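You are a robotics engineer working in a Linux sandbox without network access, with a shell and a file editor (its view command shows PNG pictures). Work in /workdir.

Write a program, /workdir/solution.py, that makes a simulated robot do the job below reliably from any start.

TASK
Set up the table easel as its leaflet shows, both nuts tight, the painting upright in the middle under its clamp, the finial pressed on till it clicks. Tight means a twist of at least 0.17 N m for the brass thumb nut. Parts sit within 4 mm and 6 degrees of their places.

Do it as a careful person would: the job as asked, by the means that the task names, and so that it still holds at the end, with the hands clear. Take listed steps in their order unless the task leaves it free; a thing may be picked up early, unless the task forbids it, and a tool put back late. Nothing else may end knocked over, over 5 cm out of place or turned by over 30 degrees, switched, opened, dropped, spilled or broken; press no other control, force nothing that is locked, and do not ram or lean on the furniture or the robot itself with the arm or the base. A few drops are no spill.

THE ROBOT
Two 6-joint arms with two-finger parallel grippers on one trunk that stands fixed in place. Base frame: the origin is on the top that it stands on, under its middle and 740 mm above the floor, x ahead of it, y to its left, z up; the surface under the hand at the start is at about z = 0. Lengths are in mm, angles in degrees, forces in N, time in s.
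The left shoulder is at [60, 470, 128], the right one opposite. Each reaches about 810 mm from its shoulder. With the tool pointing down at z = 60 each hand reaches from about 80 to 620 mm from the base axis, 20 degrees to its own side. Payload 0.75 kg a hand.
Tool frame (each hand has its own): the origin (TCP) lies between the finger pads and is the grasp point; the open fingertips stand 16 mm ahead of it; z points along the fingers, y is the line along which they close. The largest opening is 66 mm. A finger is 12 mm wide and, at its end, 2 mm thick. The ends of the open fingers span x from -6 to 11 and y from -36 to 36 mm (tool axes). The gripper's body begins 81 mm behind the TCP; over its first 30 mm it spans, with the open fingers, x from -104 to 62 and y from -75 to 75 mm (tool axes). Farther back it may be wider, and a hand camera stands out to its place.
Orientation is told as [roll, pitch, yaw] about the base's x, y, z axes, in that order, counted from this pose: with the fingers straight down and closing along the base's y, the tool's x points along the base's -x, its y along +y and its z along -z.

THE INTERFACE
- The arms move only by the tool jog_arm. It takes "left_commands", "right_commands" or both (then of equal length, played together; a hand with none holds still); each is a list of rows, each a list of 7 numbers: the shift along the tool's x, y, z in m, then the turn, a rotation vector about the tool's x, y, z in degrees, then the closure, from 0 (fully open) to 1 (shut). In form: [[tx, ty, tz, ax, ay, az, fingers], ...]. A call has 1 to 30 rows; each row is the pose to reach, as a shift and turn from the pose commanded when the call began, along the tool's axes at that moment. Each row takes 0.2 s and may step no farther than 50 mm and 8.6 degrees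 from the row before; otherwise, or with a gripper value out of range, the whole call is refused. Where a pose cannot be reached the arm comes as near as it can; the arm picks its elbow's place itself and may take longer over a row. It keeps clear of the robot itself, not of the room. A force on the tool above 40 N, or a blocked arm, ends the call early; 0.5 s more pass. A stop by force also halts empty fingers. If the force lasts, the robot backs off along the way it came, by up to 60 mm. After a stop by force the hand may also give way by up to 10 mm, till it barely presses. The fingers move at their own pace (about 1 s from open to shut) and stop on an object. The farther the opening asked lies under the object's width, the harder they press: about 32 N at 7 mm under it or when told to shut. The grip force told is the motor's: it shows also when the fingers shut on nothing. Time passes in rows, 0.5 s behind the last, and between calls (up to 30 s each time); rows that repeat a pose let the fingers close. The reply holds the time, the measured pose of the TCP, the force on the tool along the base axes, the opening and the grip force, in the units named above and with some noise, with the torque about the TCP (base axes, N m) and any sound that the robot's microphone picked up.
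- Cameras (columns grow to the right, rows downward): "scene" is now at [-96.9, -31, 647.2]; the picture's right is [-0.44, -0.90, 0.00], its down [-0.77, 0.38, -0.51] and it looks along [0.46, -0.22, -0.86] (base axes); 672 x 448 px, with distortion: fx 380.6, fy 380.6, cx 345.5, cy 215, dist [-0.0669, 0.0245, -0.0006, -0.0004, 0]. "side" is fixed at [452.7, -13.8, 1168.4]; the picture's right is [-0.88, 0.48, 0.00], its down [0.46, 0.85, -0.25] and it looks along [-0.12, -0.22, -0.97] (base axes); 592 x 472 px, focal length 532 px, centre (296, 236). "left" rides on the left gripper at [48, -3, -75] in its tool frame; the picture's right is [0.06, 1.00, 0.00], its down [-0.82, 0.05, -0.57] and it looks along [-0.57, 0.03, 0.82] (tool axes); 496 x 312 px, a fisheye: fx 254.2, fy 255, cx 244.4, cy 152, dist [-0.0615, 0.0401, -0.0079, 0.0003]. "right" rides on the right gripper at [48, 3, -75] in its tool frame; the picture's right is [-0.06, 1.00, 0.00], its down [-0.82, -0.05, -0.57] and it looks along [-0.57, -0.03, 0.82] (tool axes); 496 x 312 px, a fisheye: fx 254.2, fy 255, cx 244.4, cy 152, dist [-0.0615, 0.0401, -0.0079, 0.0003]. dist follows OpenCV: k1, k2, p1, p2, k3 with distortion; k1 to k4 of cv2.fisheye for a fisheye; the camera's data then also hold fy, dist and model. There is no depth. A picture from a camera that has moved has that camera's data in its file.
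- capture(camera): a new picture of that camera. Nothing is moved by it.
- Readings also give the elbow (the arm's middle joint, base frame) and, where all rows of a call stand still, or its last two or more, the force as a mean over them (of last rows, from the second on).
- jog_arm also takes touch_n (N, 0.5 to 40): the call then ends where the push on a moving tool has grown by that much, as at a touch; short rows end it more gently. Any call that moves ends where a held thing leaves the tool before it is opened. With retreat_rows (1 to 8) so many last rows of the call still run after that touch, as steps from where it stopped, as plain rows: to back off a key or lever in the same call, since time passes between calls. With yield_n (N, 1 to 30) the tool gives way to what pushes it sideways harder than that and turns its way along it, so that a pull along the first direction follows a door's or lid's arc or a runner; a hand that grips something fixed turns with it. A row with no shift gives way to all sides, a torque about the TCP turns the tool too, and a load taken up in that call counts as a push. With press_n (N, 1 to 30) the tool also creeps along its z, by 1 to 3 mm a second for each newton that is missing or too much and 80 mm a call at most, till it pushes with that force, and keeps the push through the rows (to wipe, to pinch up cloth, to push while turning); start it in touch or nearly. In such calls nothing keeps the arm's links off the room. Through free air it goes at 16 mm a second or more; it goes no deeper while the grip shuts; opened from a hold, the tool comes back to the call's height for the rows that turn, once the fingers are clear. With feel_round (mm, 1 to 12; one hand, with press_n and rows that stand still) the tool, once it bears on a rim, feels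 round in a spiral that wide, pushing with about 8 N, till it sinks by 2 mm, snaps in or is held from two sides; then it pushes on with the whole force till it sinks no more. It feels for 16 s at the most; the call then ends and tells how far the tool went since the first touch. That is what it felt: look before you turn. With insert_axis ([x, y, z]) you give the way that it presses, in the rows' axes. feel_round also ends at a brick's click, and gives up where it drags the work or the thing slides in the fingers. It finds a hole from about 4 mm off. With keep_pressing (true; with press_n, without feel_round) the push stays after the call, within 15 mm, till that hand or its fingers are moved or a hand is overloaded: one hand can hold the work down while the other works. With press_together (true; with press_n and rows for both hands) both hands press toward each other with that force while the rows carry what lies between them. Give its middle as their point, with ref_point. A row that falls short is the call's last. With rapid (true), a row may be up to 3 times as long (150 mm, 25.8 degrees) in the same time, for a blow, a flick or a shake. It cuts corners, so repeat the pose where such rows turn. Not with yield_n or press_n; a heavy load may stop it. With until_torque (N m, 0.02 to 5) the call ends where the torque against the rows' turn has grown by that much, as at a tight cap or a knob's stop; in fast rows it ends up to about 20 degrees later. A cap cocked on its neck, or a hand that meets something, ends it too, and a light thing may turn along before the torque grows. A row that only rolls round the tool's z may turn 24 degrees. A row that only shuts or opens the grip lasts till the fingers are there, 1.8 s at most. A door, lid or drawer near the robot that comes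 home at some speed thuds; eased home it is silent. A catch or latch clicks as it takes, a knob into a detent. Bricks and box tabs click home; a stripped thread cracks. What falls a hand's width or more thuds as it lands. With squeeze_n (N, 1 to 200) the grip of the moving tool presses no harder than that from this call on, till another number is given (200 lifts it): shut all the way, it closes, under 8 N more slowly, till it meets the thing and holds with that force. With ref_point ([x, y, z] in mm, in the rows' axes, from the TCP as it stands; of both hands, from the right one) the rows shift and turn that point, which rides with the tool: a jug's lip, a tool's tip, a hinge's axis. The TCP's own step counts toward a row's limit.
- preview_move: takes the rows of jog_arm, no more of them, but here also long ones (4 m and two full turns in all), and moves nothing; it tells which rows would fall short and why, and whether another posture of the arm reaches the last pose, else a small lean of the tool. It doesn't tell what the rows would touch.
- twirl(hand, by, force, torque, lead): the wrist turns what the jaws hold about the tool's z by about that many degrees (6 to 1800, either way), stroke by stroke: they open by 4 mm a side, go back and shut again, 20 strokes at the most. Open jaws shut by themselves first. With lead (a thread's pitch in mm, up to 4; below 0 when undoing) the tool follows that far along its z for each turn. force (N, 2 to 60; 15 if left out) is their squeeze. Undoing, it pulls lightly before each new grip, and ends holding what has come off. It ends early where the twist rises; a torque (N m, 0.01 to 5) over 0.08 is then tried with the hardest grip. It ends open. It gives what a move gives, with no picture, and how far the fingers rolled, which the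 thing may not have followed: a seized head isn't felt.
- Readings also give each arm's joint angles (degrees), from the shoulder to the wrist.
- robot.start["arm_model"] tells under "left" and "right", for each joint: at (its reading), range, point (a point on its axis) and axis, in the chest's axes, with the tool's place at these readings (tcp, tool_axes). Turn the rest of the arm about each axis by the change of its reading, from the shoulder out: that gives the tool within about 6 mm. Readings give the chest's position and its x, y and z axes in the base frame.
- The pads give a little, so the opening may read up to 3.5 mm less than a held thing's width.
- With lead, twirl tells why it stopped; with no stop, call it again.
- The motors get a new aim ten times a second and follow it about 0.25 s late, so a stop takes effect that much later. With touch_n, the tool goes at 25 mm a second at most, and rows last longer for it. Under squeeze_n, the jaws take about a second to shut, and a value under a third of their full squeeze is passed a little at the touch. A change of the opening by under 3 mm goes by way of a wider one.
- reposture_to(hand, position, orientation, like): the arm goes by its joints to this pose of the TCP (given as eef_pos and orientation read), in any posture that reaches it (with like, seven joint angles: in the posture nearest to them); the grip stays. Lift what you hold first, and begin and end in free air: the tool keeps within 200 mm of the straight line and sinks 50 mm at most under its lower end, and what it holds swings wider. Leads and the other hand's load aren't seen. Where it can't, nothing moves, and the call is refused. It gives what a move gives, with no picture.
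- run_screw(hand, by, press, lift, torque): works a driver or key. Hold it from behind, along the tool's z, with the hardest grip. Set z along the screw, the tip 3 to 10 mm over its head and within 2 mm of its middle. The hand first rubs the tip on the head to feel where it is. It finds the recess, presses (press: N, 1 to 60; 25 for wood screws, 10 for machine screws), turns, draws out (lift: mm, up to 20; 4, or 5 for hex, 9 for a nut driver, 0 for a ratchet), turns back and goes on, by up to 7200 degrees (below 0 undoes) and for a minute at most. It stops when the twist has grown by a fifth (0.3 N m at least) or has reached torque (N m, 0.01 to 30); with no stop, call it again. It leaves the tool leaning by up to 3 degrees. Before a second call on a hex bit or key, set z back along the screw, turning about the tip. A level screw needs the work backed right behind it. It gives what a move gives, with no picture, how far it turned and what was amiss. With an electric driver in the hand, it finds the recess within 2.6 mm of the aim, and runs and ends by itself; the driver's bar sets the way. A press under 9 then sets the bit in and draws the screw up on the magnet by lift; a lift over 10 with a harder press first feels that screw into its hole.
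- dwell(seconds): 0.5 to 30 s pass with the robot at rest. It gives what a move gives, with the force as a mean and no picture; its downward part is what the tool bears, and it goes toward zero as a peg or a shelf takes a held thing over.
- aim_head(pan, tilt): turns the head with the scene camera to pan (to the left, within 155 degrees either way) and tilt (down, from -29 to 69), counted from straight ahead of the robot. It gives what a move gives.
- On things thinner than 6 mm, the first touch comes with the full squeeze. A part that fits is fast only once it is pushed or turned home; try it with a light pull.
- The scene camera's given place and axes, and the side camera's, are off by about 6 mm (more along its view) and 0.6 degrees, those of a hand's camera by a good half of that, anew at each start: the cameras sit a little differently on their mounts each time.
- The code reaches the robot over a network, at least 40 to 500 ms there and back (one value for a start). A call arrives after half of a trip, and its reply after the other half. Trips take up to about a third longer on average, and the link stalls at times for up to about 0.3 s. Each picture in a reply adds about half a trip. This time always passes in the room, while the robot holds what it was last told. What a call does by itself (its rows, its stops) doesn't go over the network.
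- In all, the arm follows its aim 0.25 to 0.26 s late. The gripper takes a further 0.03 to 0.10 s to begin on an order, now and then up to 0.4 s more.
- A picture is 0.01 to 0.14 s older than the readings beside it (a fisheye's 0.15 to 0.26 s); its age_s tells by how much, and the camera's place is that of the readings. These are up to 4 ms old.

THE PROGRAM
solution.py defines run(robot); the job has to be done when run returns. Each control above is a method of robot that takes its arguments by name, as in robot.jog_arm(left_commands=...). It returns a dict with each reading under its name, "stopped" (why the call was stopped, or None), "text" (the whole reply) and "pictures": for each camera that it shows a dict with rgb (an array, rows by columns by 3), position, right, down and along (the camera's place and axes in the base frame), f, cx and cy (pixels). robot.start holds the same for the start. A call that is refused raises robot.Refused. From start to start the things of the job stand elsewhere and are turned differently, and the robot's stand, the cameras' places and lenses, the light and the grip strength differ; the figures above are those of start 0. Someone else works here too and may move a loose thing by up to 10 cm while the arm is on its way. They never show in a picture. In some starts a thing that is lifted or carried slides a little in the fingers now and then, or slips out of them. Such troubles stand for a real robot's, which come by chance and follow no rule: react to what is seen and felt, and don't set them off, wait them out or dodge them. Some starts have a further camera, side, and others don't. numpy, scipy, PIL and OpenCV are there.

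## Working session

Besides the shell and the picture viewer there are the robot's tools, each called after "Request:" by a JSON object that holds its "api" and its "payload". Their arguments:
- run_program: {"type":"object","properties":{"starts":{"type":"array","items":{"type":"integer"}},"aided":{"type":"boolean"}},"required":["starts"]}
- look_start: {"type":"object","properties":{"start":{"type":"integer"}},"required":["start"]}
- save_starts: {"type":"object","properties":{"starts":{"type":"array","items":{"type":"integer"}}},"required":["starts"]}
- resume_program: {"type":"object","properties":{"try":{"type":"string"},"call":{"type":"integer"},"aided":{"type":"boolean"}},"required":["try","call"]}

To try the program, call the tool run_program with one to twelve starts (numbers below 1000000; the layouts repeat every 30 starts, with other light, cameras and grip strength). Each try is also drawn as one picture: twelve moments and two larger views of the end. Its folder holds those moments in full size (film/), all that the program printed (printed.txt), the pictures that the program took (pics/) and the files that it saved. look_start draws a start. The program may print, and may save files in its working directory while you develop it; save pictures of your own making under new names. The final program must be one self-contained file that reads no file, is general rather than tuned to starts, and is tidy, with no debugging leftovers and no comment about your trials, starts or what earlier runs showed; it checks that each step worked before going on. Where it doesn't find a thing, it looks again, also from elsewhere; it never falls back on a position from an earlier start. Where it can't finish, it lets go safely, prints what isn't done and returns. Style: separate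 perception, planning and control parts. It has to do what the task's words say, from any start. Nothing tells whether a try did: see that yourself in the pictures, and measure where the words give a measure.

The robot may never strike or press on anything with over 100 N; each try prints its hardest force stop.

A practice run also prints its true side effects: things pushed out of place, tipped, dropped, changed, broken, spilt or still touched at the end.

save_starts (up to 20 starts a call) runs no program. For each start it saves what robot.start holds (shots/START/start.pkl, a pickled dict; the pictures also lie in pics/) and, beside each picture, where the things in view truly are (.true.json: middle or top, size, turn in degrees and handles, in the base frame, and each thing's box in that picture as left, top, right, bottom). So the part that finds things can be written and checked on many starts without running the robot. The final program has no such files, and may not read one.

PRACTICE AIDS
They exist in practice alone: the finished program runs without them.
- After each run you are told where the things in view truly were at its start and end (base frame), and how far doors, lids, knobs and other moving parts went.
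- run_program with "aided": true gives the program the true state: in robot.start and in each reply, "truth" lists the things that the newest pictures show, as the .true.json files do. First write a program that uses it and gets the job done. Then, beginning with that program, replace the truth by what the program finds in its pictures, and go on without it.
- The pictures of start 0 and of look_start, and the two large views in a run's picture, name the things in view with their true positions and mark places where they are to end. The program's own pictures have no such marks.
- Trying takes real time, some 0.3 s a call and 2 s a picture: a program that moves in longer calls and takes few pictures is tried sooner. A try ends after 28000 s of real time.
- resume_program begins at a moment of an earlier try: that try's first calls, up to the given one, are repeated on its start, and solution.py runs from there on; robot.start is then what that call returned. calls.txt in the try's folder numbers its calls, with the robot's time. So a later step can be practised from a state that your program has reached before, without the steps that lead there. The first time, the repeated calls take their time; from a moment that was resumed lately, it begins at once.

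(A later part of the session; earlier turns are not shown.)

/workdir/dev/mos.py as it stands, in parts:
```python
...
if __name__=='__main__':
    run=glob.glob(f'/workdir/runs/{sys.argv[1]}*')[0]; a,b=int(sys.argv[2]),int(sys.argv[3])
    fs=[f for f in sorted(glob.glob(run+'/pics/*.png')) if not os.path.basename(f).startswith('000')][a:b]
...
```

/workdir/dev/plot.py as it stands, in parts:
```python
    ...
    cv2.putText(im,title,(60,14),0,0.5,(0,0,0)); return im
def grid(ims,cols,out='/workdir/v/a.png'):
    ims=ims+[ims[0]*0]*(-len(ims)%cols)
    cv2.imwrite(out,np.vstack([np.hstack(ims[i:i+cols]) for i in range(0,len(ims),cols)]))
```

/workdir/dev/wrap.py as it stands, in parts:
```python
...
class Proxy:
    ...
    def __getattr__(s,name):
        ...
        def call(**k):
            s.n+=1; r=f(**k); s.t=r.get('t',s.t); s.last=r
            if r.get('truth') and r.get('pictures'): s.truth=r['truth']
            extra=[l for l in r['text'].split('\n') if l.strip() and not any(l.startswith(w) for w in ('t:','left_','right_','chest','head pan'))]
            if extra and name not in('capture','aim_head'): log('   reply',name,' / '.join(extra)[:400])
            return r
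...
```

```bash
cd /workdir; cut -c1-220 runs/013_start2/log.txt; ls runs/013_start2 | tr '\n' ' '
```

```text
[2 4s]    reply jog_arm right joints allow a turn about the tool's z of: [170.0, -170.0]
[4 7s]    reply jog_arm left joints allow a turn about the tool's z of: [170.0, -170.0]
[7 12s]    reply jog_arm right joints allow a turn about the tool's z of: [160.0, -180.0]
[8 12s]    fit base 0.75/472 [-6.5  3.5  2.8  0.1  1.1 -2.8]
[9 18s]    reply jog_arm right joints allow a turn about the tool's z of: [110.0, -240.0]
[10 18s]    fit base 0.80/401 [-0.4  4.6  2.8  0.1 -0.3 -0.1]
[11 22s]    reply jog_arm right joints allow a turn about the tool's z of: [120.0, -220.0]
[12 22s]    fit base 0.74/384 [ 0.3 -0.1  0.5 -0.1  0.  -0. ]
[13 27s]    reply jog_arm right joints allow a turn about the tool's z of: [210.0, -130.0]
[14 27s]    fit base 0.75/383 [-0.   0.4 -0.4 -0.  -0.1 -0.1]
[15 32s]    reply jog_arm right joints allow a turn about the tool's z of: [260.0, -80.0]
[16 32s]    fit base 0.84/435 [-0.2  0.1 -0.4  0.2 -0.1 -0. ]
[17 36s]    reply jog_arm right joints allow a turn about the tool's z of: [270.0, -70.0]
[18 36s]    fit base 0.85/430 [-0.1  0.6  0.1  0.1 -0.  -0.1]
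[18 36s]  calibrated [ 0.2  0.3 -0.3 -1.1  0.5 -0.4] [ 3.4 -1.9 -0.3  0.   0.1 -0.1] [ 261.1 -225.2    0. ] -84.69
[18 36s] == checkpoint 0
[18 36s] STEP 0 left post
[18 36s]  work [ 335.9 -398.5    6. ] right cost 1.32 tilt -15.0 w 16 
[19 43s]    reply jog_arm right joints allow a turn about the tool's z of: [150.0, -190.0]
[20 43s]    fit post 0.89/153 [ 0.1  1.7 -0.1  0.   0.2 -0. ]
[21 46s]    reply jog_arm right joints allow a turn about the tool's z of: [150.0, -190.0]
[22 46s]    fit post 0.84/133 [ 0.1  0.3 -0.3  0.   0.1 -0.2]
[23 49s]    reply jog_arm right joints allow a turn about the tool's z of: [150.0, -190.0]
[24 50s]    reply jog_arm right joints allow a turn about the tool's z of: [150.0, -190.0]
[25 52s]    reply jog_arm right joints allow a turn about the tool's z of: [150.0, -190.0]
[26 53s]    reply jog_arm right joints allow a turn about the tool's z of: [150.0, -190.0]
[27 54s]    reply jog_arm right joints allow a turn about the tool's z of: [150.0, -190.0]
[28 57s]    reply jog_arm right joints allow a turn about the tool's z of: [150.0, -190.0]
[28 57s]  picked 14.8 q [ 17. -23. 123.  -4.  65.  17.]
[29 60s]    reply jog_arm right joints allow a turn about the tool's z of: [120.0, -220.0]
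[30 60s]    fit post 0.69/125 [ 0.8  0.3 -2.2 -0.  -0.4 -0.5]
[30 60s]    fit base 0.89/278 [ 0.5 -0.1 -0.1 -0.  -0.   0.1]
[31 63s]    reply jog_arm right joints allow a turn about the tool's z of: [120.0, -220.0]
[31 63s]  brought; release 0.0 q [53.  2. 97. -3. 77. 48.]
[32 64s]    reply jog_arm right joints allow a turn about the tool's z of: [120.0, -220.0]
[32 64s]      miss [-0.4 -0.9  0.6 -0.1  0.1  0.1] F [-1.  0. -0.] 14.8
[33 65s]    reply jog_arm right joints allow a turn about the tool's z of: [120.0, -220.0]
[33 65s]      miss [-0.   1.4  0.6  0.2  0.1  0.1] F [2. 2. 2.] 14.8
[34 66s]    reply jog_arm right joints allow a turn about the tool's z of: [120.0, -220.0]
[34 66s]      miss [ 0.6 -0.1  0.3  0.  -0.1  0.1] F [-1.  0. -0.] 14.8
[35 67s]    reply jog_arm right joints allow a turn about the tool's z of: [120.0, -220.0]
[35 67s]      miss [-0.3 -0.2  0.5  0.   0.1 -0.1] F [-1. -1.  0.] 14.8
[36 69s]    reply jog_arm right joints allow a turn about the tool's z of: [120.0, -220.0]
[36 69s]      miss [-1.3  5.8 22.9  0.9  0.5 -0.1] F [ 4.  1. 11.] 14.8
[37 70s]    reply jog_arm right joints allow a turn about the tool's z of: [120.0, -220.0]
[37 70s]      miss [ 0.   1.  -0.6  0.1 -0.   0. ] F [ 1.  0. -2.] 14.8
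[38 71s]    reply jog_arm right joints allow a turn about the tool's z of: [120.0, -220.0]
[38 71s]      miss [ 0.1  0.1 -0.5 -0.1 -0.  -0. ] F [ 1.  2. -0.] 14.8
[39 73s]    reply jog_arm right joints allow a turn about the tool's z of: [120.0, -220.0]
[39 73s]      miss [-0.7  4.5 22.6  0.9  0.6  0.2] F [ 5.  2. 14.] 14.9
[40 74s]    reply jog_arm right joints allow a turn about the tool's z of: [120.0, -220.0]
[40 74s]      miss [ 0.  -0.1 -0.   0.1  0.1 -0.1] F [-3. -2. -1.] 14.8
[41 75s]    reply jog_arm right joints allow a turn about the tool's z of: [120.0, -220.0]
[41 75s]      miss [-1.2  8.3 21.9  1.3  0.5  0.1] F [ 4.  0. 13.] 14.9
[42 76s]    reply jog_arm right joints allow a turn about the tool's z of: [120.0, -220.0]
[42 76s]      miss [ 0.9 -1.1 -0.2 -0.3 -0.1 -0.1] F [-1. -2. -3.] 14.8
[43 78s]    reply jog_arm right joints allow a turn about the tool's z of: [120.0, -220.0]
[43 78s]      miss [-0.2 -0.3  0.1 -0.1  0.   0.1] F [0. 0. 0.] 14.8
[44 79s]    reply jog_arm right joints allow a turn about the tool's z of: [120.0, -220.0]
[44 79s]      miss [-3.   6.9 21.2  1.3  0.5  0.1] F [ 5.  1. 14.] 14.9
[45 80s]    reply jog_arm right joints allow a turn about the tool's z of: [120.0, -220.0]
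[45 80s]      miss [-0.1  0.5 -0.5  0.1 -0.   0.1] F [ 2.  1. -2.] 14.8
[46 81s]    reply jog_arm right joints allow a turn about the tool's z of: [120.0, -220.0]
[46 81s]      miss [ 0.4 -1.1 -0.3 -0.2 -0.1 -0. ] F [-1. -1. -2.] 14.8
[47 82s]    reply jog_arm right joints allow a turn about the tool's z of: [120.0, -220.0]
[47 82s]      miss [ 0.2 -0.5 -0.1 -0.1 -0.1 -0. ] F [ 1.  2. -1.] 14.8
[48 84s]    reply jog_arm right joints allow a turn about the tool's z of: [120.0, -220.0]
[48 84s]      miss [-0.3 -0.2 -0.1 -0.  -0.   0. ] F [ 0.  2. -1.] 14.8
[49 85s]    reply jog_arm right joints allow a turn about the tool's z of: [120.0, -220.0]
[49 85s]      miss [-0.  -3.  12.6 -0.3  0.  -0.2] F [0. 1. 2.] 14.8
[50 87s]    reply jog_arm right joints allow a turn about the tool's z of: [120.0, -220.0]
[50 87s]      miss [-0.3 -3.7 -1.6 -0.5 -0.2 -0. ] F [-2.  2.  2.] 14.8
[51 88s]    reply jog_arm right joints allow a turn about the tool's z of: [120.0, -220.0]
[51 88s]      miss [-0.9 -3.1 -2.7 -0.3  0.1  0.1] F [-1.  3.  1.] 14.8
[52 90s]    reply jog_arm right joints allow a turn about the tool's z of: [120.0, -220.0]
[53 92s]    reply jog_arm right joints allow a turn about the tool's z of: [120.0, -220.0]
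[54 92s]    fit post 0.35/50 [  0.1   0.7 -13.5  -1.8  -0.   -0. ]
[54 92s] == checkpoint 1
[54 92s] STEP 1 right post
[54 92s]  work [ 390.4 -392.     6. ] right cost 1.49 tilt -15.0 w 16 
[55 95s]    reply jog_arm right joints allow a turn about the tool's z of: [160.0, -190.0]
[56 95s]    fit post 0.81/163 [ 5.8  1.5 -0.   0.   0.1 -2.3]
[57 98s]    reply jog_arm right joints allow a turn about the tool's z of: [150.0, -190.0]
[58 98s]    fit post 0.81/155 [-0.1  0.3 -0.3  0.1  0.1  1. ]
[59 101s]    reply jog_arm right joints allow a turn about the tool's z of: [150.0, -190.0]
[60 102s]    reply jog_arm right joints allow a turn about the tool's z of: [150.0, -190.0]
[61 104s]    reply jog_arm right joints allow a turn about the tool's z of: [150.0, -190.0]
[62 105s]    reply jog_arm right joints allow a turn about the tool's z of: [150.0, -190.0]
[63 107s]    reply jog_arm right joints allow a turn about the tool's z of: [160.0, -190.0]
[63 107s]  picked 14.8 q [ 14. -12. 113.  -4.  65.  16.]
[64 110s]    reply jog_arm right joints allow a turn about the tool's z of: [140.0, -200.0]
[65 110s]    fit post 0.67/122 [ 0.6 -0.1 -1.9 -0.7 -0.2  0. ]
[65 110s]    fit base 0.73/159 [-0.1  0.3  0.4  0.   0.  -0.1]
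[66 112s]    reply jog_arm right joints allow a turn about the tool's z of: [130.0, -210.0]
[66 112s]  brought; release 0.0 q [ 41. -10. 111.  -3.  74.  36.]
[67 114s]    reply jog_arm right joints allow a turn about the tool's z of: [140.0, -210.0]
[67 114s]      miss [ 0.9  0.8 -2.4 -0.1 -0.1  0. ] F [ 3.  1. -0.] 14.8
[68 115s]    reply jog_arm right joints allow a turn about the tool's z of: [130.0, -210.0]
[68 115s]      miss [ 0.9 -0.8 -0.7 -0.1 -0.1  0. ] F [ 0.  1. -2.] 14.8
[69 116s]    reply jog_arm right joints allow a turn about the tool's z of: [130.0, -210.0]
[69 116s]      miss [-0.3  0.8  1.2  0.2  0.   0.1] F [-0.  0. -3.] 14.8
[70 117s]    reply jog_arm right joints allow a turn about the tool's z of: [130.0, -210.0]
[70 117s]      miss [ 1.3 -0.9 -1.1 -0.2 -0.1 -0. ] F [ 1.  0. -0.] 14.8
[71 118s]    reply jog_arm right joints allow a turn about the tool's z of: [130.0, -210.0]
[71 118s]      miss [ 0.9 -0.7 -0.4 -0.1 -0.   0. ] F [-1. -2. -1.] 14.8
[72 119s]    reply jog_arm right joints allow a turn about the tool's z of: [130.0, -210.0]
[72 119s]      miss [-0.7 -0.1  1.   0.1  0.1  0.1] F [-1. -0. -2.] 14.8
[73 121s]    reply jog_arm right joints allow a turn about the tool's z of: [130.0, -210.0]
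[73 121s]      miss [-0.4  0.9 17.2  0.2 -0.2  0.1] F [2. 0. 2.] 14.8
[74 122s]    reply jog_arm right joints allow a turn about the tool's z of: [130.0, -210.0]
[74 122s]      miss [-0.1  0.9  8.1  0.1  0.2 -0.1] F [1. 1. 0.] 14.8
[75 124s]    reply jog_arm right joints allow a turn about the tool's z of: [130.0, -210.0]
[75 124s]      miss [-1.1  3.2  0.6  0.3  0.1 -0. ] F [ 2.  0. 12.] 14.8
[76 125s]    reply jog_arm right joints allow a turn about the tool's z of: [130.0, -210.0]
[76 125s]      miss [-1.2  3.3  0.6  0.8  0.2  0. ] F [3. 0. 4.] 14.8
[77 127s]    reply jog_arm right joints allow a turn about the tool's z of: [130.0, -210.0]
[78 129s]    reply jog_arm right joints allow a turn about the tool's z of: [140.0, -210.0]
[79 129s]    fit post 0.70/109 [-0.8  0.5 -0.3 -0.8  0.2 -0.5]
[79 129s] == checkpoint 2
[79 129s] STEP 2 left collar
[79 129s]  work [352.7 -65.2   0. ] right cost 6.73 tilt -40.0 w 26 
[80 135s]    reply jog_arm right joints allow a turn about the tool's z of: [60.0, -280.0]
[81 135s]    fit collar 0.85/116 [-4.3 -4.2 -0.9 -0.   0.   1.8]
[82 139s]    reply jog_arm right joints allow a turn about the tool's z of: [60.0, -280.0]
[83 139s]    fit collar 0.81/108 [ 0.1  1.8 -0.9 -0.1  0.  -0.5]
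[84 141s]    reply jog_arm right joints allow a turn about the tool's z of: [60.0, -280.0]
[85 142s]    reply jog_arm right joints allow a turn about the tool's z of: [60.0, -280.0]
[86 144s]    reply jog_arm right joints allow a turn about the tool's z of: [60.0, -280.0]
[87 145s]    reply jog_arm right joints allow a turn about the tool's z of: [60.0, -280.0]
[88 146s]    reply jog_arm right joints allow a turn about the tool's z of: [60.0, -280.0]
[89 148s]    reply jog_arm right joints allow a turn about the tool's z of: [60.0, -280.0]
[89 148s]  picked 24.9 q [ 70.  32.  81. -42.  73. 106.]
[90 152s]    reply jog_arm right joints allow a turn about the tool's z of: [110.0, -240.0]
[91 152s]    fit collar 0.74/91 [ 0.1  2.5 -0.9 -0.2  0.2  0.2]
[91 152s]    fit base 0.00/0 [0. 0. 0. 0. 0. 0.]
[91 152s]    fit post 0.04/3 [ 0.4  0.   0.  -0.   1.2  0.2]
[92 154s]    reply jog_arm right joints allow a turn about the tool's z of: [100.0, -240.0]
[92 154s]  brought; release 5 q [ 64.  -7. 106. -28.  67.  67.]
[93 156s]    reply jog_arm right joints allow a turn about the tool's z of: [100.0, -240.0]
[93 156s]      miss [-0.2 -0.2  0.4  0.  -0.   0.2] F [-1. -0.  0.] 24.9
[94 158s]    reply jog_arm right joints allow a turn about the tool's z of: [100.0, -240.0]
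[94 158s]      miss [ 0.   0.2 94.7  0.1 -0.2  0. ] F [0. 1. 1.] 24.9
[95 160s]    reply jog_arm right joints allow a turn about the tool's z of: [100.0, -250.0]
[95 160s]      miss [-0.   0.8 82.6  0.2 -0.3 -0.1] F [1. 2. 1.] 24.9
[96 161s]    reply jog_arm right joints allow a turn about the tool's z of: [90.0, -250.0]
[96 161s]      miss [ 0.  -0.  71.8 -0.  -0.2  0. ] F [ 1.  0. -0.] 24.9
[97 163s]    reply jog_arm right joints allow a turn about the tool's z of: [90.0, -250.0]
[97 163s]      miss [-0.7  0.4 60.4  0.  -0.1 -0.1] F [0. 1. 1.] 24.9
[98 165s]    reply jog_arm right joints allow a turn about the tool's z of: [90.0, -250.0]
[98 165s]      miss [-0.5  0.8 49.1  0.2 -0.2  0.2] F [-0. -1.  0.] 24.9
[99 166s]    reply jog_arm right joints allow a turn about the tool's z of: [90.0, -250.0]
[99 166s]      miss [-0.9  1.2 38.5 -0.1 -0.1 -0.1] F [0. 1. 1.] 24.9
[100 168s]    reply jog_arm right joints allow a turn about the tool's z of: [90.0, -260.0]
[100 168s]      miss [-1.2  1.1 28.3  0.2  0.   0. ] F [-0.  1.  2.] 24.9
[101 170s]    reply jog_arm right joints allow a turn about the tool's z of: [90.0, -260.0]
[101 170s]      miss [-1.2  0.4 16.7 -0.   0.1  0. ] F [1. 1. 0.] 24.9
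[102 171s]    reply jog_arm right joints allow a turn about the tool's z of: [80.0, -260.0]
[102 171s]      miss [-2.8  2.3 15.5  1.2  0.6  0.5] F [-2. -3. 15.] 24.9
[103 173s]    reply jog_arm right joints allow a turn about the tool's z of: [90.0, -260.0]
[103 173s]      miss [ 0.9  0.8 -1.4 -0.2 -0.1  0. ] F [ 0.  1. -3.] 24.9
[104 174s]    reply jog_arm right joints allow a turn about the tool's z of: [90.0, -260.0]
[104 174s]      miss [-0.3  0.5  1.   0.1  0.3 -0.1] F [ 0.  1. -1.] 24.9
[105 175s]    reply jog_arm right joints allow a turn about the tool's z of: [90.0, -260.0]
[105 175s]      miss [ 0.9  0.3  1.8  0.1 -0.4  0. ] F [-1. -2.  0.] 24.9
[106 176s]    reply jog_arm right joints allow a turn about the tool's z of: [90.0, -260.0]
[106 176s]      miss [-0.7  0.2  1.9  0.3  0.2 -0.1] F [ 1. -2. -0.] 24.9
[107 177s]    reply jog_arm right joints allow a turn about the tool's z of: [90.0, -260.0]
[107 177s]      miss [-1.   0.2  0.3 -0.2  0.1  0.2] F [-0. -1.  0.] 24.9
[108 178s]    reply jog_arm right joints allow a turn about the tool's z of: [90.0, -260.0]
[108 178s]      miss [-0.3 -0.2  0.2  0.  -0.1  0.1] F [ 0.  0. -1.] 24.9
[109 180s]    reply jog_arm right joints allow a turn about the tool's z of: [80.0, -260.0]
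[109 180s]      miss [ 0.3  1.2 15.5  0.9  0.3  0.6] F [-1. -4. 12.] 24.9
[110 181s]    reply jog_arm right joints allow a turn about the tool's z of: [90.0, -260.0]
[110 181s]      miss [-0.9 -0.1  0.4  0.   0.1  0.1] F [ 0. -2.  0.] 24.9
[111 182s]    reply jog_arm right joints allow a turn about the tool's z of: [90.0, -260.0]
[111 182s]      miss [-0.6 -0.1 -0.2  0.   0.2  0.1] F [0. 1. 1.] 24.9
[112 183s]    reply jog_arm right joints allow a turn about the tool's z of: [90.0, -260.0]
[112 183s]      miss [-0.5 -0.  -0.1  0.   0.1  0.1] F [ 1.  1. -1.] 24.9
[113 184s]    reply jog_arm right joints allow a turn about the tool's z of: [90.0, -260.0]
[113 184s]      miss [-0.5  0.1 -0.2 -0.1  0.1  0.1] F [-1. -1. -2.] 24.9
[114 185s]    reply jog_arm right joints allow a turn about the tool's z of: [90.0, -260.0]
[114 185s]      miss [-0.5  0.1 -0.1 -0.1  0.1  0.1] F [ 0.  1. -1.] 24.9
[115 186s]    reply jog_arm right joints allow a turn about the tool's z of: [90.0, -260.0]
[115 186s]      miss [ 0.9  0.   0.3  0.1 -0.2 -0.2] F [0. 1. 0.] 24.9
[116 188s]    reply jog_arm right joints allow a turn about the tool's z of: [80.0, -260.0]
[116 188s]      miss [-0.5  3.  15.3  1.   0.2  0.2] F [-0. -2. 13.] 24.9
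[117 189s]    reply jog_arm right joints allow a turn about the tool's z of: [90.0, -260.0]
[117 189s]      miss [-1.2  0.5 -0.1  0.3  0.2 -0. ] F [-0.  1. -3.] 24.9
[118 190s]    reply jog_arm right joints allow a turn about the tool's z of: [90.0, -260.0]
[118 190s]      miss [ 0.2 -0.1 -1.   0.1 -0.1 -0.2] F [ 1.  3. -1.] 24.9
[119 192s]    reply jog_arm right joints allow a turn about the tool's z of: [80.0, -260.0]
[119 192s]      miss [-1.9  1.3 15.2  1.1 -0.   0.4] F [-0. -3. 15.] 24.9
[120 193s]    reply jog_arm right joints allow a turn about the tool's z of: [90.0, -260.0]
[120 193s]      miss [ 1.1 -0.4 -2.2 -0.4 -0.2  0.2] F [ 0.  0. -3.] 24.9
[121 194s]    reply jog_arm right joints allow a turn about the tool's z of: [90.0, -260.0]
[121 194s]      miss [-0.6 -0.3  0.6  0.1 -0.1  0. ] F [ 1.  0. -2.] 24.9
[122 195s]    reply jog_arm right joints allow a turn about the tool's z of: [90.0, -260.0]
[122 195s]      miss [ 0.5 -0.  -0.6 -0.2  0.1 -0.2] F [0. 3. 0.] 24.9
[123 196s]    reply jog_arm right joints allow a turn about the tool's z of: [80.0, -260.0]
[123 196s]      miss [ 0.6  0.8 15.4  0.9  0.3  0.3] F [-1. -2.  9.] 24.9
[124 198s]    reply jog_arm right joints allow a turn about the tool's z of: [90.0, -260.0]
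[124 198s]      miss [ 0.5  0.5  0.5  0.1 -0.  -0.2] F [ 0.  1. -2.] 24.9
[125 199s]    reply jog_arm right joints allow a turn about the tool's z of: [90.0, -260.0]
[125 199s]      miss [ 0.2  0.1 -0.2  0.   0.1 -0. ] F [1. 2. 0.] 24.9
[126 200s]    reply jog_arm right joints allow a turn about the tool's z of: [80.0, -260.0]
[126 200s]      miss [ 2.6  1.5 15.4  0.9  0.4  0.3] F [-1. -4. 12.] 24.9
[127 201s]    reply jog_arm right joints allow a turn about the tool's z of: [90.0, -260.0]
[127 201s]      miss [-0.6  0.1  0.3 -0.1 -0.1  0.3] F [ 0. -3. -1.] 24.9
[128 202s]    reply jog_arm right joints allow a turn about the tool's z of: [90.0, -260.0]
[128 202s]      miss [ 0.8  0.5 -0.4  0.2 -0.3  0.2] F [ 1.  1. -0.] 24.9
[129 204s]    reply jog_arm right joints allow a turn about the tool's z of: [90.0, -260.0]
[129 204s]      miss [-0.2  0.1 -0.1 -0.  -0.   0. ] F [-1. -1. -2.] 24.9
[130 205s]    reply jog_arm right joints allow a turn about the tool's z of: [80.0, -260.0]
[130 205s]      miss [ 1.   2.9 15.3  0.9  0.2  0.4] F [ 1. -1. 13.] 24.9
[131 206s]    reply jog_arm right joints allow a turn about the tool's z of: [90.0, -260.0]
[131 206s]      miss [-0.4  0.2 -0.9 -0.1  0.   0.1] F [-1. -0. -0.] 24.9
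[132 208s]    reply jog_arm right joints allow a turn about the tool's z of: [80.0, -260.0]
[132 208s]      miss [-1.6  5.1 15.4  1.1  0.4  0.3] F [-0. -1. 11.] 24.9
[133 209s]    reply jog_arm right joints allow a turn about the tool's z of: [90.0, -260.0]
[133 209s]      miss [-1.4  1.3  0.4 -0.   0.1  0.1] F [ 1.  0. -2.] 24.9
[134 210s]    reply jog_arm right joints allow a turn about the tool's z of: [90.0, -260.0]
[134 210s]      miss [-0.6  1.   1.6  0.3  0.1 -0. ] F [ 1.  2. -1.] 24.9
[135 211s]    reply jog_arm right joints allow a turn about the tool's z of: [90.0, -260.0]
[135 211s]      miss [ 0.5  0.1 -0.   0.   0.  -0.1] F [-0. -0.  1.] 24.9
[136 212s]    reply jog_arm right joints allow a turn about the tool's z of: [90.0, -260.0]
[136 212s]      miss [ 0.3 -0.3  0.1 -0.1 -0.1  0.1] F [ 0. -2. -1.] 24.9
[137 214s]    reply jog_arm right joints allow a turn about the tool's z of: [80.0, -260.0]
[137 214s]      miss [-2.2  2.3 15.4  0.8  0.2  0.3] F [-0. -3.  9.] 24.9
[138 215s]    reply jog_arm right joints allow a turn about the tool's z of: [90.0, -260.0]
[138 215s]      miss [-1.8 -0.1 -0.6 -0.1  0.2  0.1] F [-0. -0. -3.] 24.9
[139 216s]    reply jog_arm right joints allow a turn about the tool's z of: [90.0, -260.0]
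[139 216s]      miss [ 0.3  0.1  0.5  0.1 -0.2 -0.2] F [ 0.  3. -1.] 24.9
[140 218s]    reply jog_arm right joints allow a turn about the tool's z of: [80.0, -260.0]
[140 218s]      miss [-2.8  1.4 15.4  1.1  0.1  0.4] F [ 0. -3. 11.] 24.9
[141 219s]    reply jog_arm right joints allow a turn about the tool's z of: [90.0, -260.0]
[141 219s]      miss [ 1.9 -0.6 -0.8  0.2  0.1 -0. ] F [ 1.  0. -2.] 24.9
[142 220s]    reply jog_arm right joints allow a turn about the tool's z of: [90.0, -260.0]
[142 220s]      miss [ 0.9 -0.5  1.4  0.   0.  -0.2] F [-1. -4. -1.] 24.9
[143 221s]    reply jog_arm right joints allow a turn about the tool's z of: [90.0, -260.0]
[143 221s]      miss [-0.1 -0.2 -0.4 -0.1 -0.1  0.1] F [-2. -1.  0.] 24.9
[144 223s]    reply jog_arm right joints allow a turn about the tool's z of: [80.0, -260.0]
[144 223s]      miss [-2.3  0.2 15.5  0.8  0.2  0.3] F [-1. -3. 10.] 24.9
[145 224s]    reply jog_arm right joints allow a turn about the tool's z of: [90.0, -260.0]
[145 224s]      miss [ 0.3 -0.3 -0.5  0.1  0.  -0.1] F [ 0.  1. -2.] 24.9
[146 225s]    reply jog_arm right joints allow a turn about the tool's z of: [80.0, -260.0]
[146 225s]      miss [ 0.4 -1.9 15.2  0.8  0.3  0.1] F [-1. -3. 11.] 24.9
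[147 226s]    reply jog_arm right joints allow a turn about the tool's z of: [90.0, -260.0]
[147 226s]      miss [-0.7  0.  -0.5 -0.2 -0.1  0.1] F [ 0.  1. -2.] 24.9
[148 228s]    reply jog_arm right joints allow a turn about the tool's z of: [90.0, -260.0]
[148 228s]      miss [ 0.3 -0.1  0.5 -0.   0.2 -0.1] F [ 1.  4. -0.] 24.9
[149 229s]    reply jog_arm right joints allow a turn about the tool's z of: [80.0, -260.0]
[149 229s]      miss [ 1.5 -0.3 15.4  0.8  0.4  0.2] F [-1. -2. 13.] 24.9
[149 229s] Traceback (most recent call last):
  File "/workdir/dev/wrap.py", line 85, in steps
    log('STEP',i,STEPS[i].name); job.mount(STEPS[i]); save(job,i+1)
                                 ~~~~~~~~~^^^^^^^^^^
  File "/workdir/src/p60_job.py", line 236, in mount
    self.lower(arm, seat @ like, step.gate, release)
    ~~~~~~~~~~^^^^^^^^^^^^^^^^^^^^^^^^^^^^^^^^^^^^^^
  File "/workdir/src/p60_job.py", line 204, in lower
    raise Setback("the part doesn't go on")
lib.Setback: the part doesn't go on

calls.txt ck_0.pkl ck_1.pkl ck_2.pkl dbg_008.jpg dbg_010.jpg dbg_012.jpg dbg_014.jpg dbg_016.jpg dbg_018.jpg dbg_020.jpg dbg_022.jpg dbg_030.jpg dbg_054.jpg dbg_056.jpg dbg_058.jpg dbg_065.jpg dbg_079.jpg dbg_081.jpg dbg_083.jpg dbg_091.jpg film film.png log.txt pics printed.txt solution.py 
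```

View /workdir/runs/013_start2/film.png

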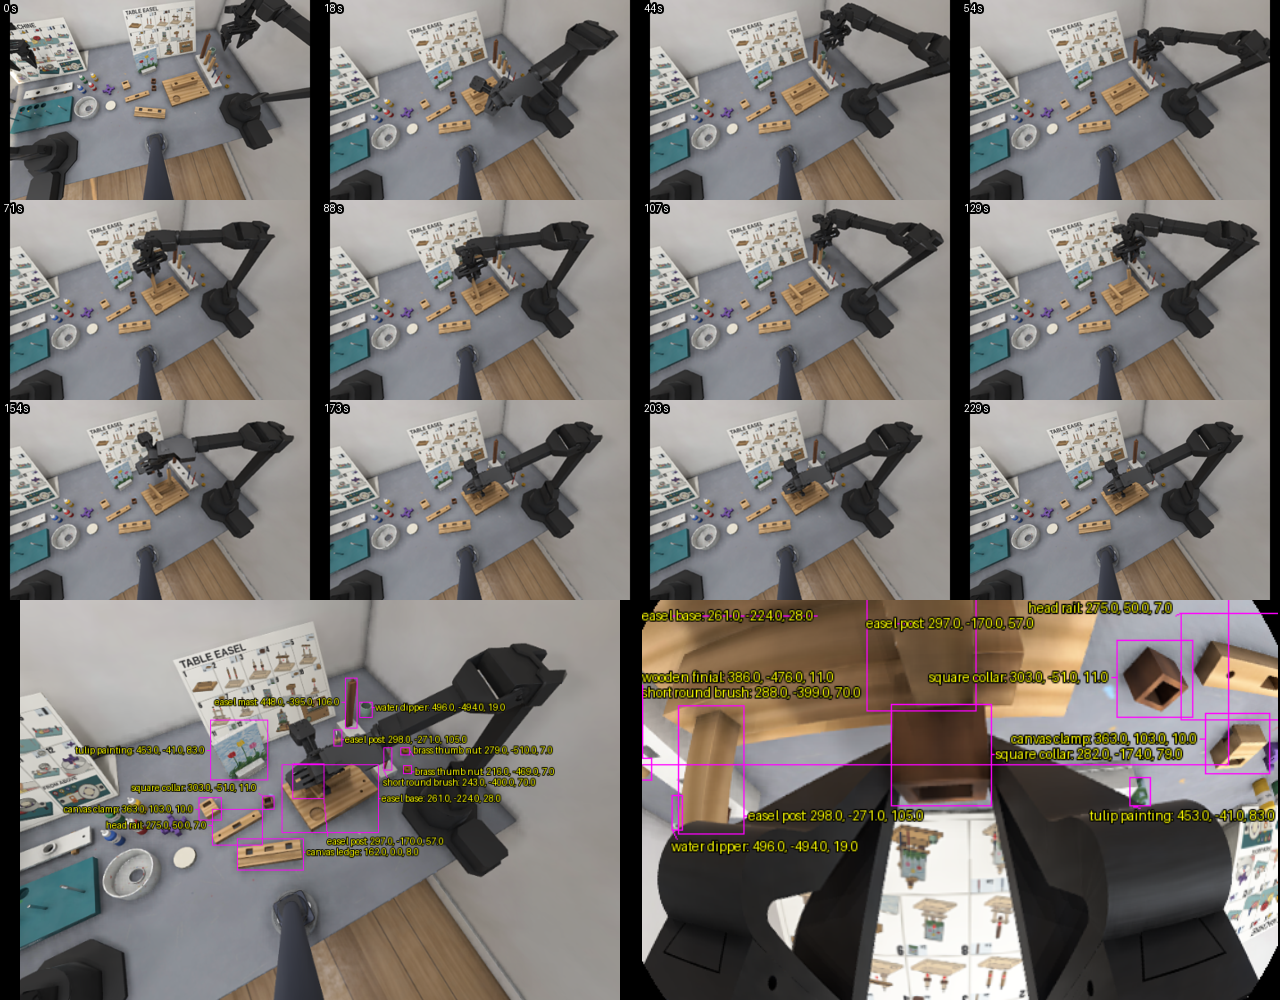

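```bash
cd /workdir; sed -i "s/for w in ('t:','left_','right_','chest','head pan'))\]/for w in ('t:','left_','right_','chest','head pan')) and 'joints allow' not in l]/" dev/wrap.py
cat > dev/dm.py <<'E'
import cv2,sys,glob,numpy as np
# dm.py RUN cols scale n1[:x,y,w,h] n2 ...
run=glob.glob(f'/workdir/runs/{sys.argv[1]}*')[0]; cols=int(sys.argv[2]); k=float(sys.argv[3]); ims=[]
for a in sys.argv[4:]:
    n,*c=a.split(':'); f=glob.glob(f'{run}/dbg_{int(n):03d}.jpg') if n[0]!='p' else glob.glob(f'{run}/pics/{int(n[1:]):03d}_*.png')
    im=cv2.imread(f[0])
    if n[0]=='p': im=cv2.resize(im[::-1,::-1] if 'scene' not in f[0] else im,None,fx=2,fy=2,interpolation=cv2.INTER_CUBIC)
    if c: x,y,w,h=map(int,c[0].split(',')); im=im[y:y+h,x:x+w]
    im=cv2.resize(im,None,fx=k,fy=k,interpolation=cv2.INTER_CUBIC if k>1 else cv2.INTER_AREA) if not ims else cv2.resize(im,ims[0].shape[1::-1],interpolation=cv2.INTER_CUBIC if k>1 else cv2.INTER_AREA)
    cv2.putText(im,n,(5,18),0,0.6,(0,0,255),2); ims.append(im)
ims+=[ims[0]*0]*(-len(ims)%cols)
cv2.imwrite('/workdir/v/a.png',np.vstack([np.hstack(ims[i:i+cols]) for i in range(0,len(ims),cols)]))
E
python3 dev/dm.py 013 2 0.8 30 65 54 79
```

```text
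(no output)
```

View /workdir/v/a.png

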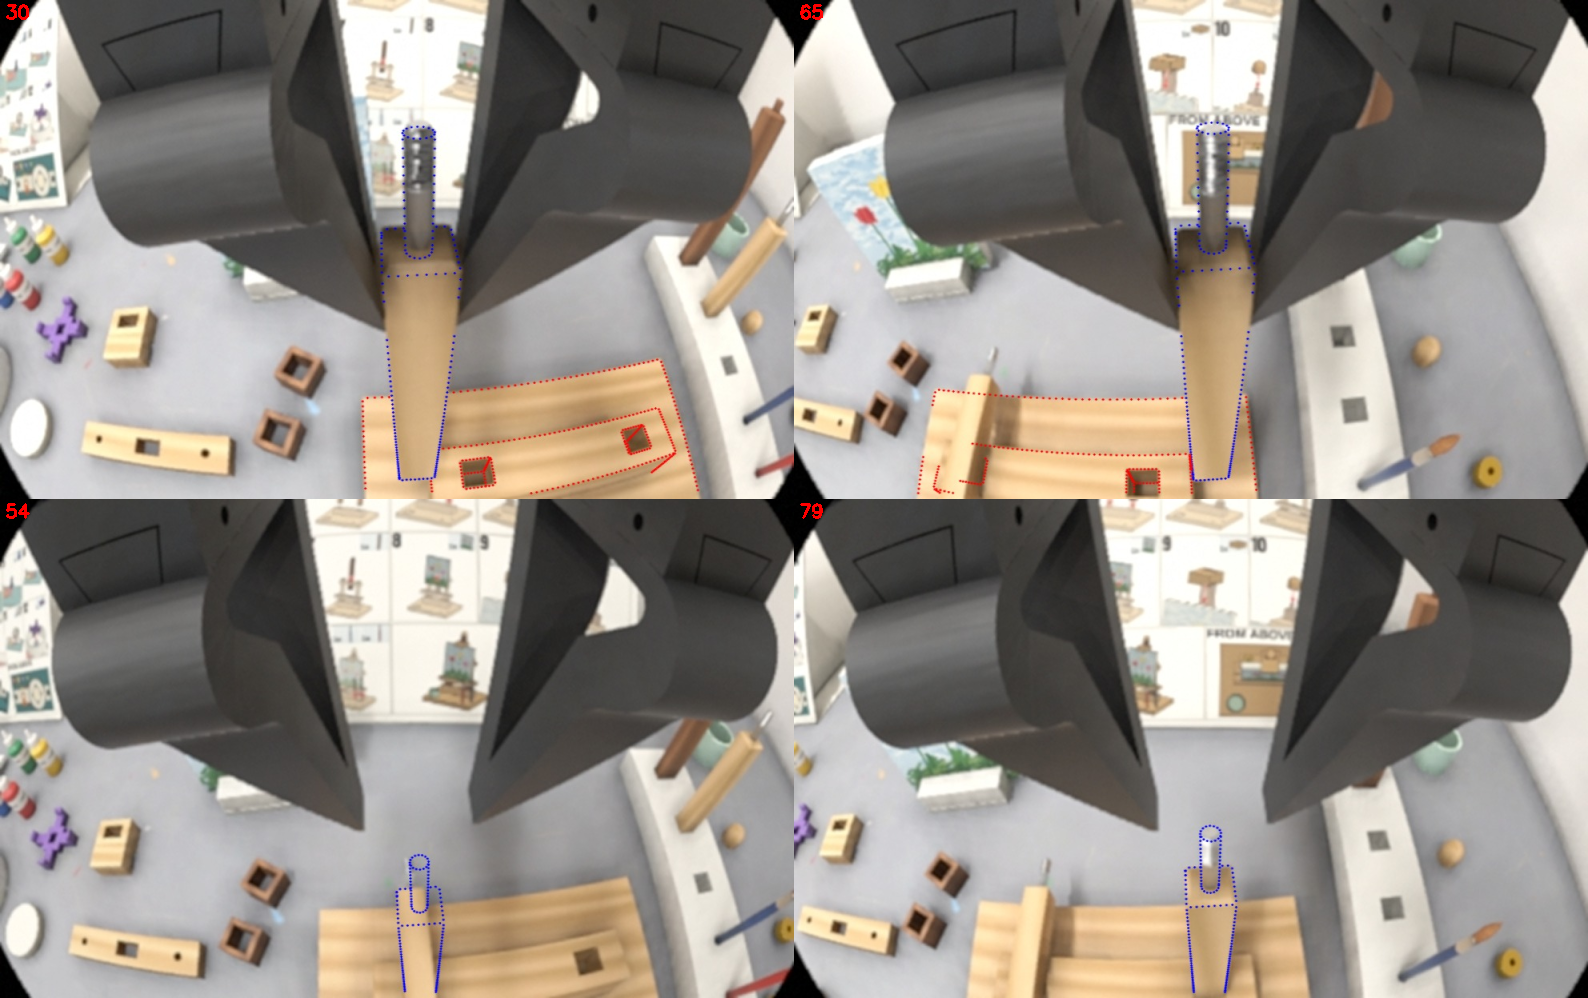

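```bash
cd /workdir; python3 - <<'E'
import cv2,numpy as np,glob
print(sorted(glob.glob('runs/013_start2/film/*'))[-4:])
def c(n,x,y,w,h,k):
    im=cv2.imread(glob.glob('runs/013_start2/pics/%03d_right.png'%n)[0])[::-1,::-1][y:y+h,x:x+w]
    return cv2.resize((255*(im/255)**.75).astype(np.uint8),None,fx=k,fy=k,interpolation=cv2.INTER_CUBIC)
cv2.imwrite('v/a.png',np.hstack([c(30,222,70,80,120,5),c(22,222,150,80,120,5),c(91,215,120,80,120,5)]))
E
```

```text
['runs/013_start2/film/08_154s.png', 'runs/013_start2/film/09_173s.png', 'runs/013_start2/film/10_203s.png', 'runs/013_start2/film/11_229s.png']Traceback (most recent call last):
  File "<stdin>", line 6, in <module>
  File "<stdin>", line 4, in c
IndexError: list index out of range
```

View /workdir/v/a.png

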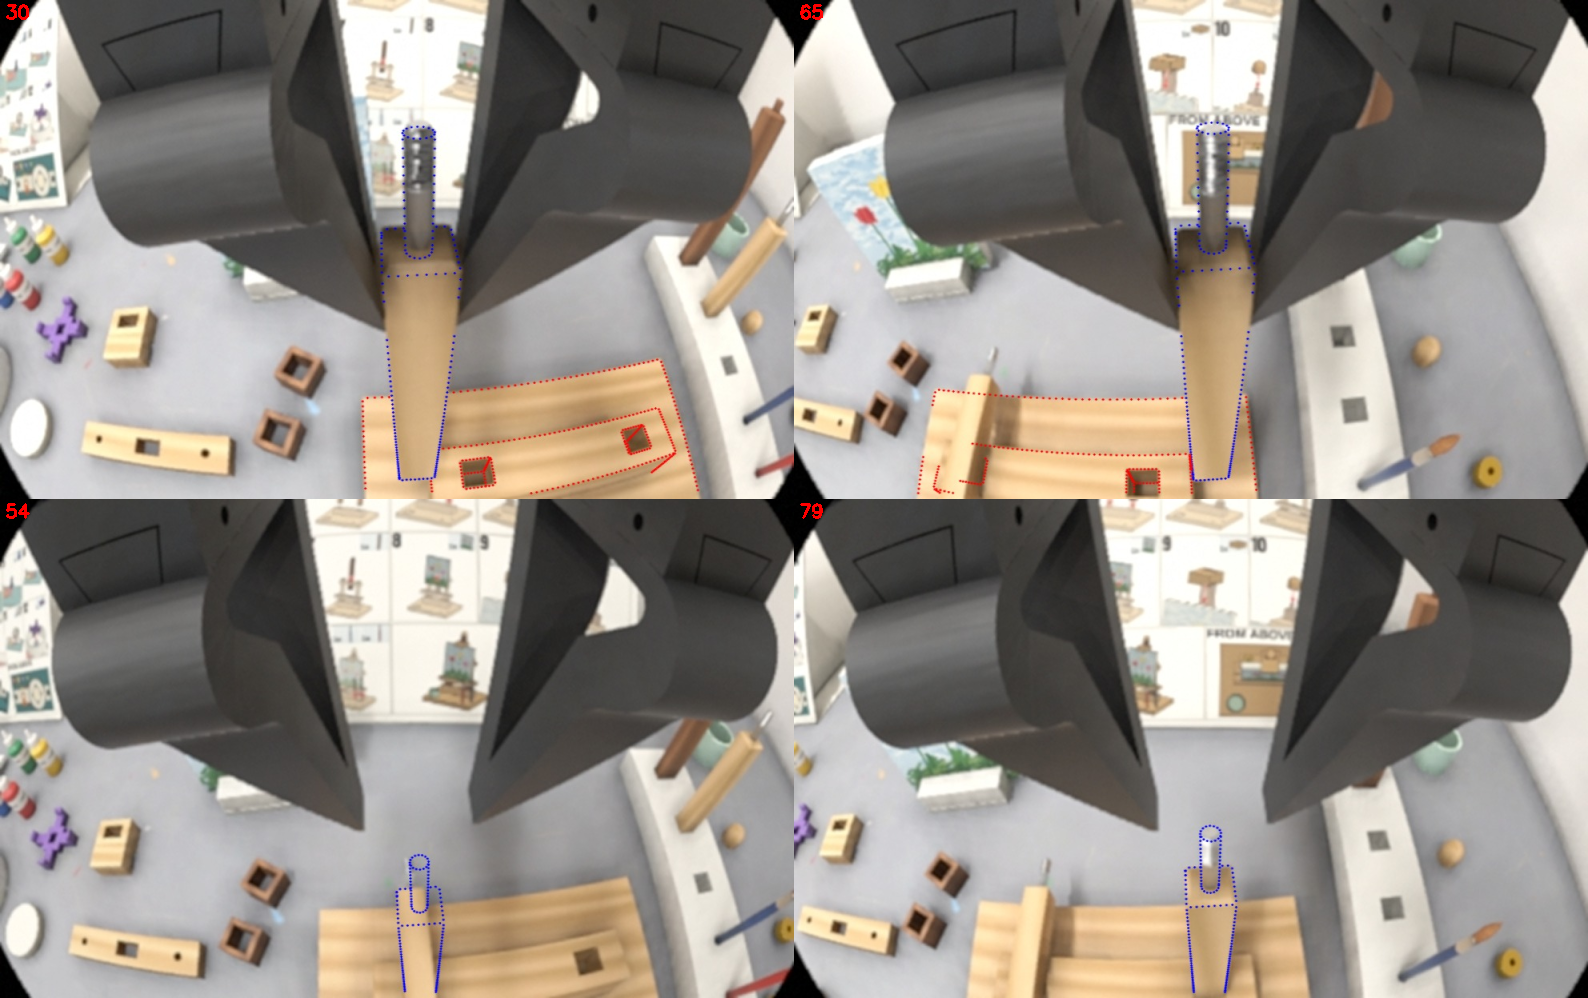

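```bash
cd /workdir; ls runs/013_start2/pics/*.png | xargs -n1 basename | tr '\n' ' '; sed -n 5,8p runs/013_start2/calls.txt;  python3 - <<'E'
import cv2,numpy as np,glob
fs=sorted(glob.glob('runs/013_start2/pics/*_right.png'))
def c(n,x,y,w,h,k):
    im=cv2.imread(fs[n])[::-1,::-1][y:y+h,x:x+w]
    return cv2.resize((255*(im/255)**.75).astype(np.uint8),None,fx=k,fy=k,interpolation=cv2.INTER_CUBIC)
cv2.imwrite('v/a.png',np.hstack([c(9,222,70,80,120,5),c(8,222,170,80,120,5),c(-1,215,120,80,120,5)]))
E
```

```text
000_left.png 000_right.png 000_scene.png 000_side.png 007_scene.png 009_right.png 012_right.png 014_right.png 017_right.png 019_right.png 022_right.png 025_right.png 027_right.png 038_right.png 067_right.png 070_right.png 072_right.png 081_right.png 098_right.png 100_right.png 103_right.png 112_right.png 5 8.1 s aim_head
6 8.3 s capture
7 12.2 s jog_arm
8 12.4 s capture
```

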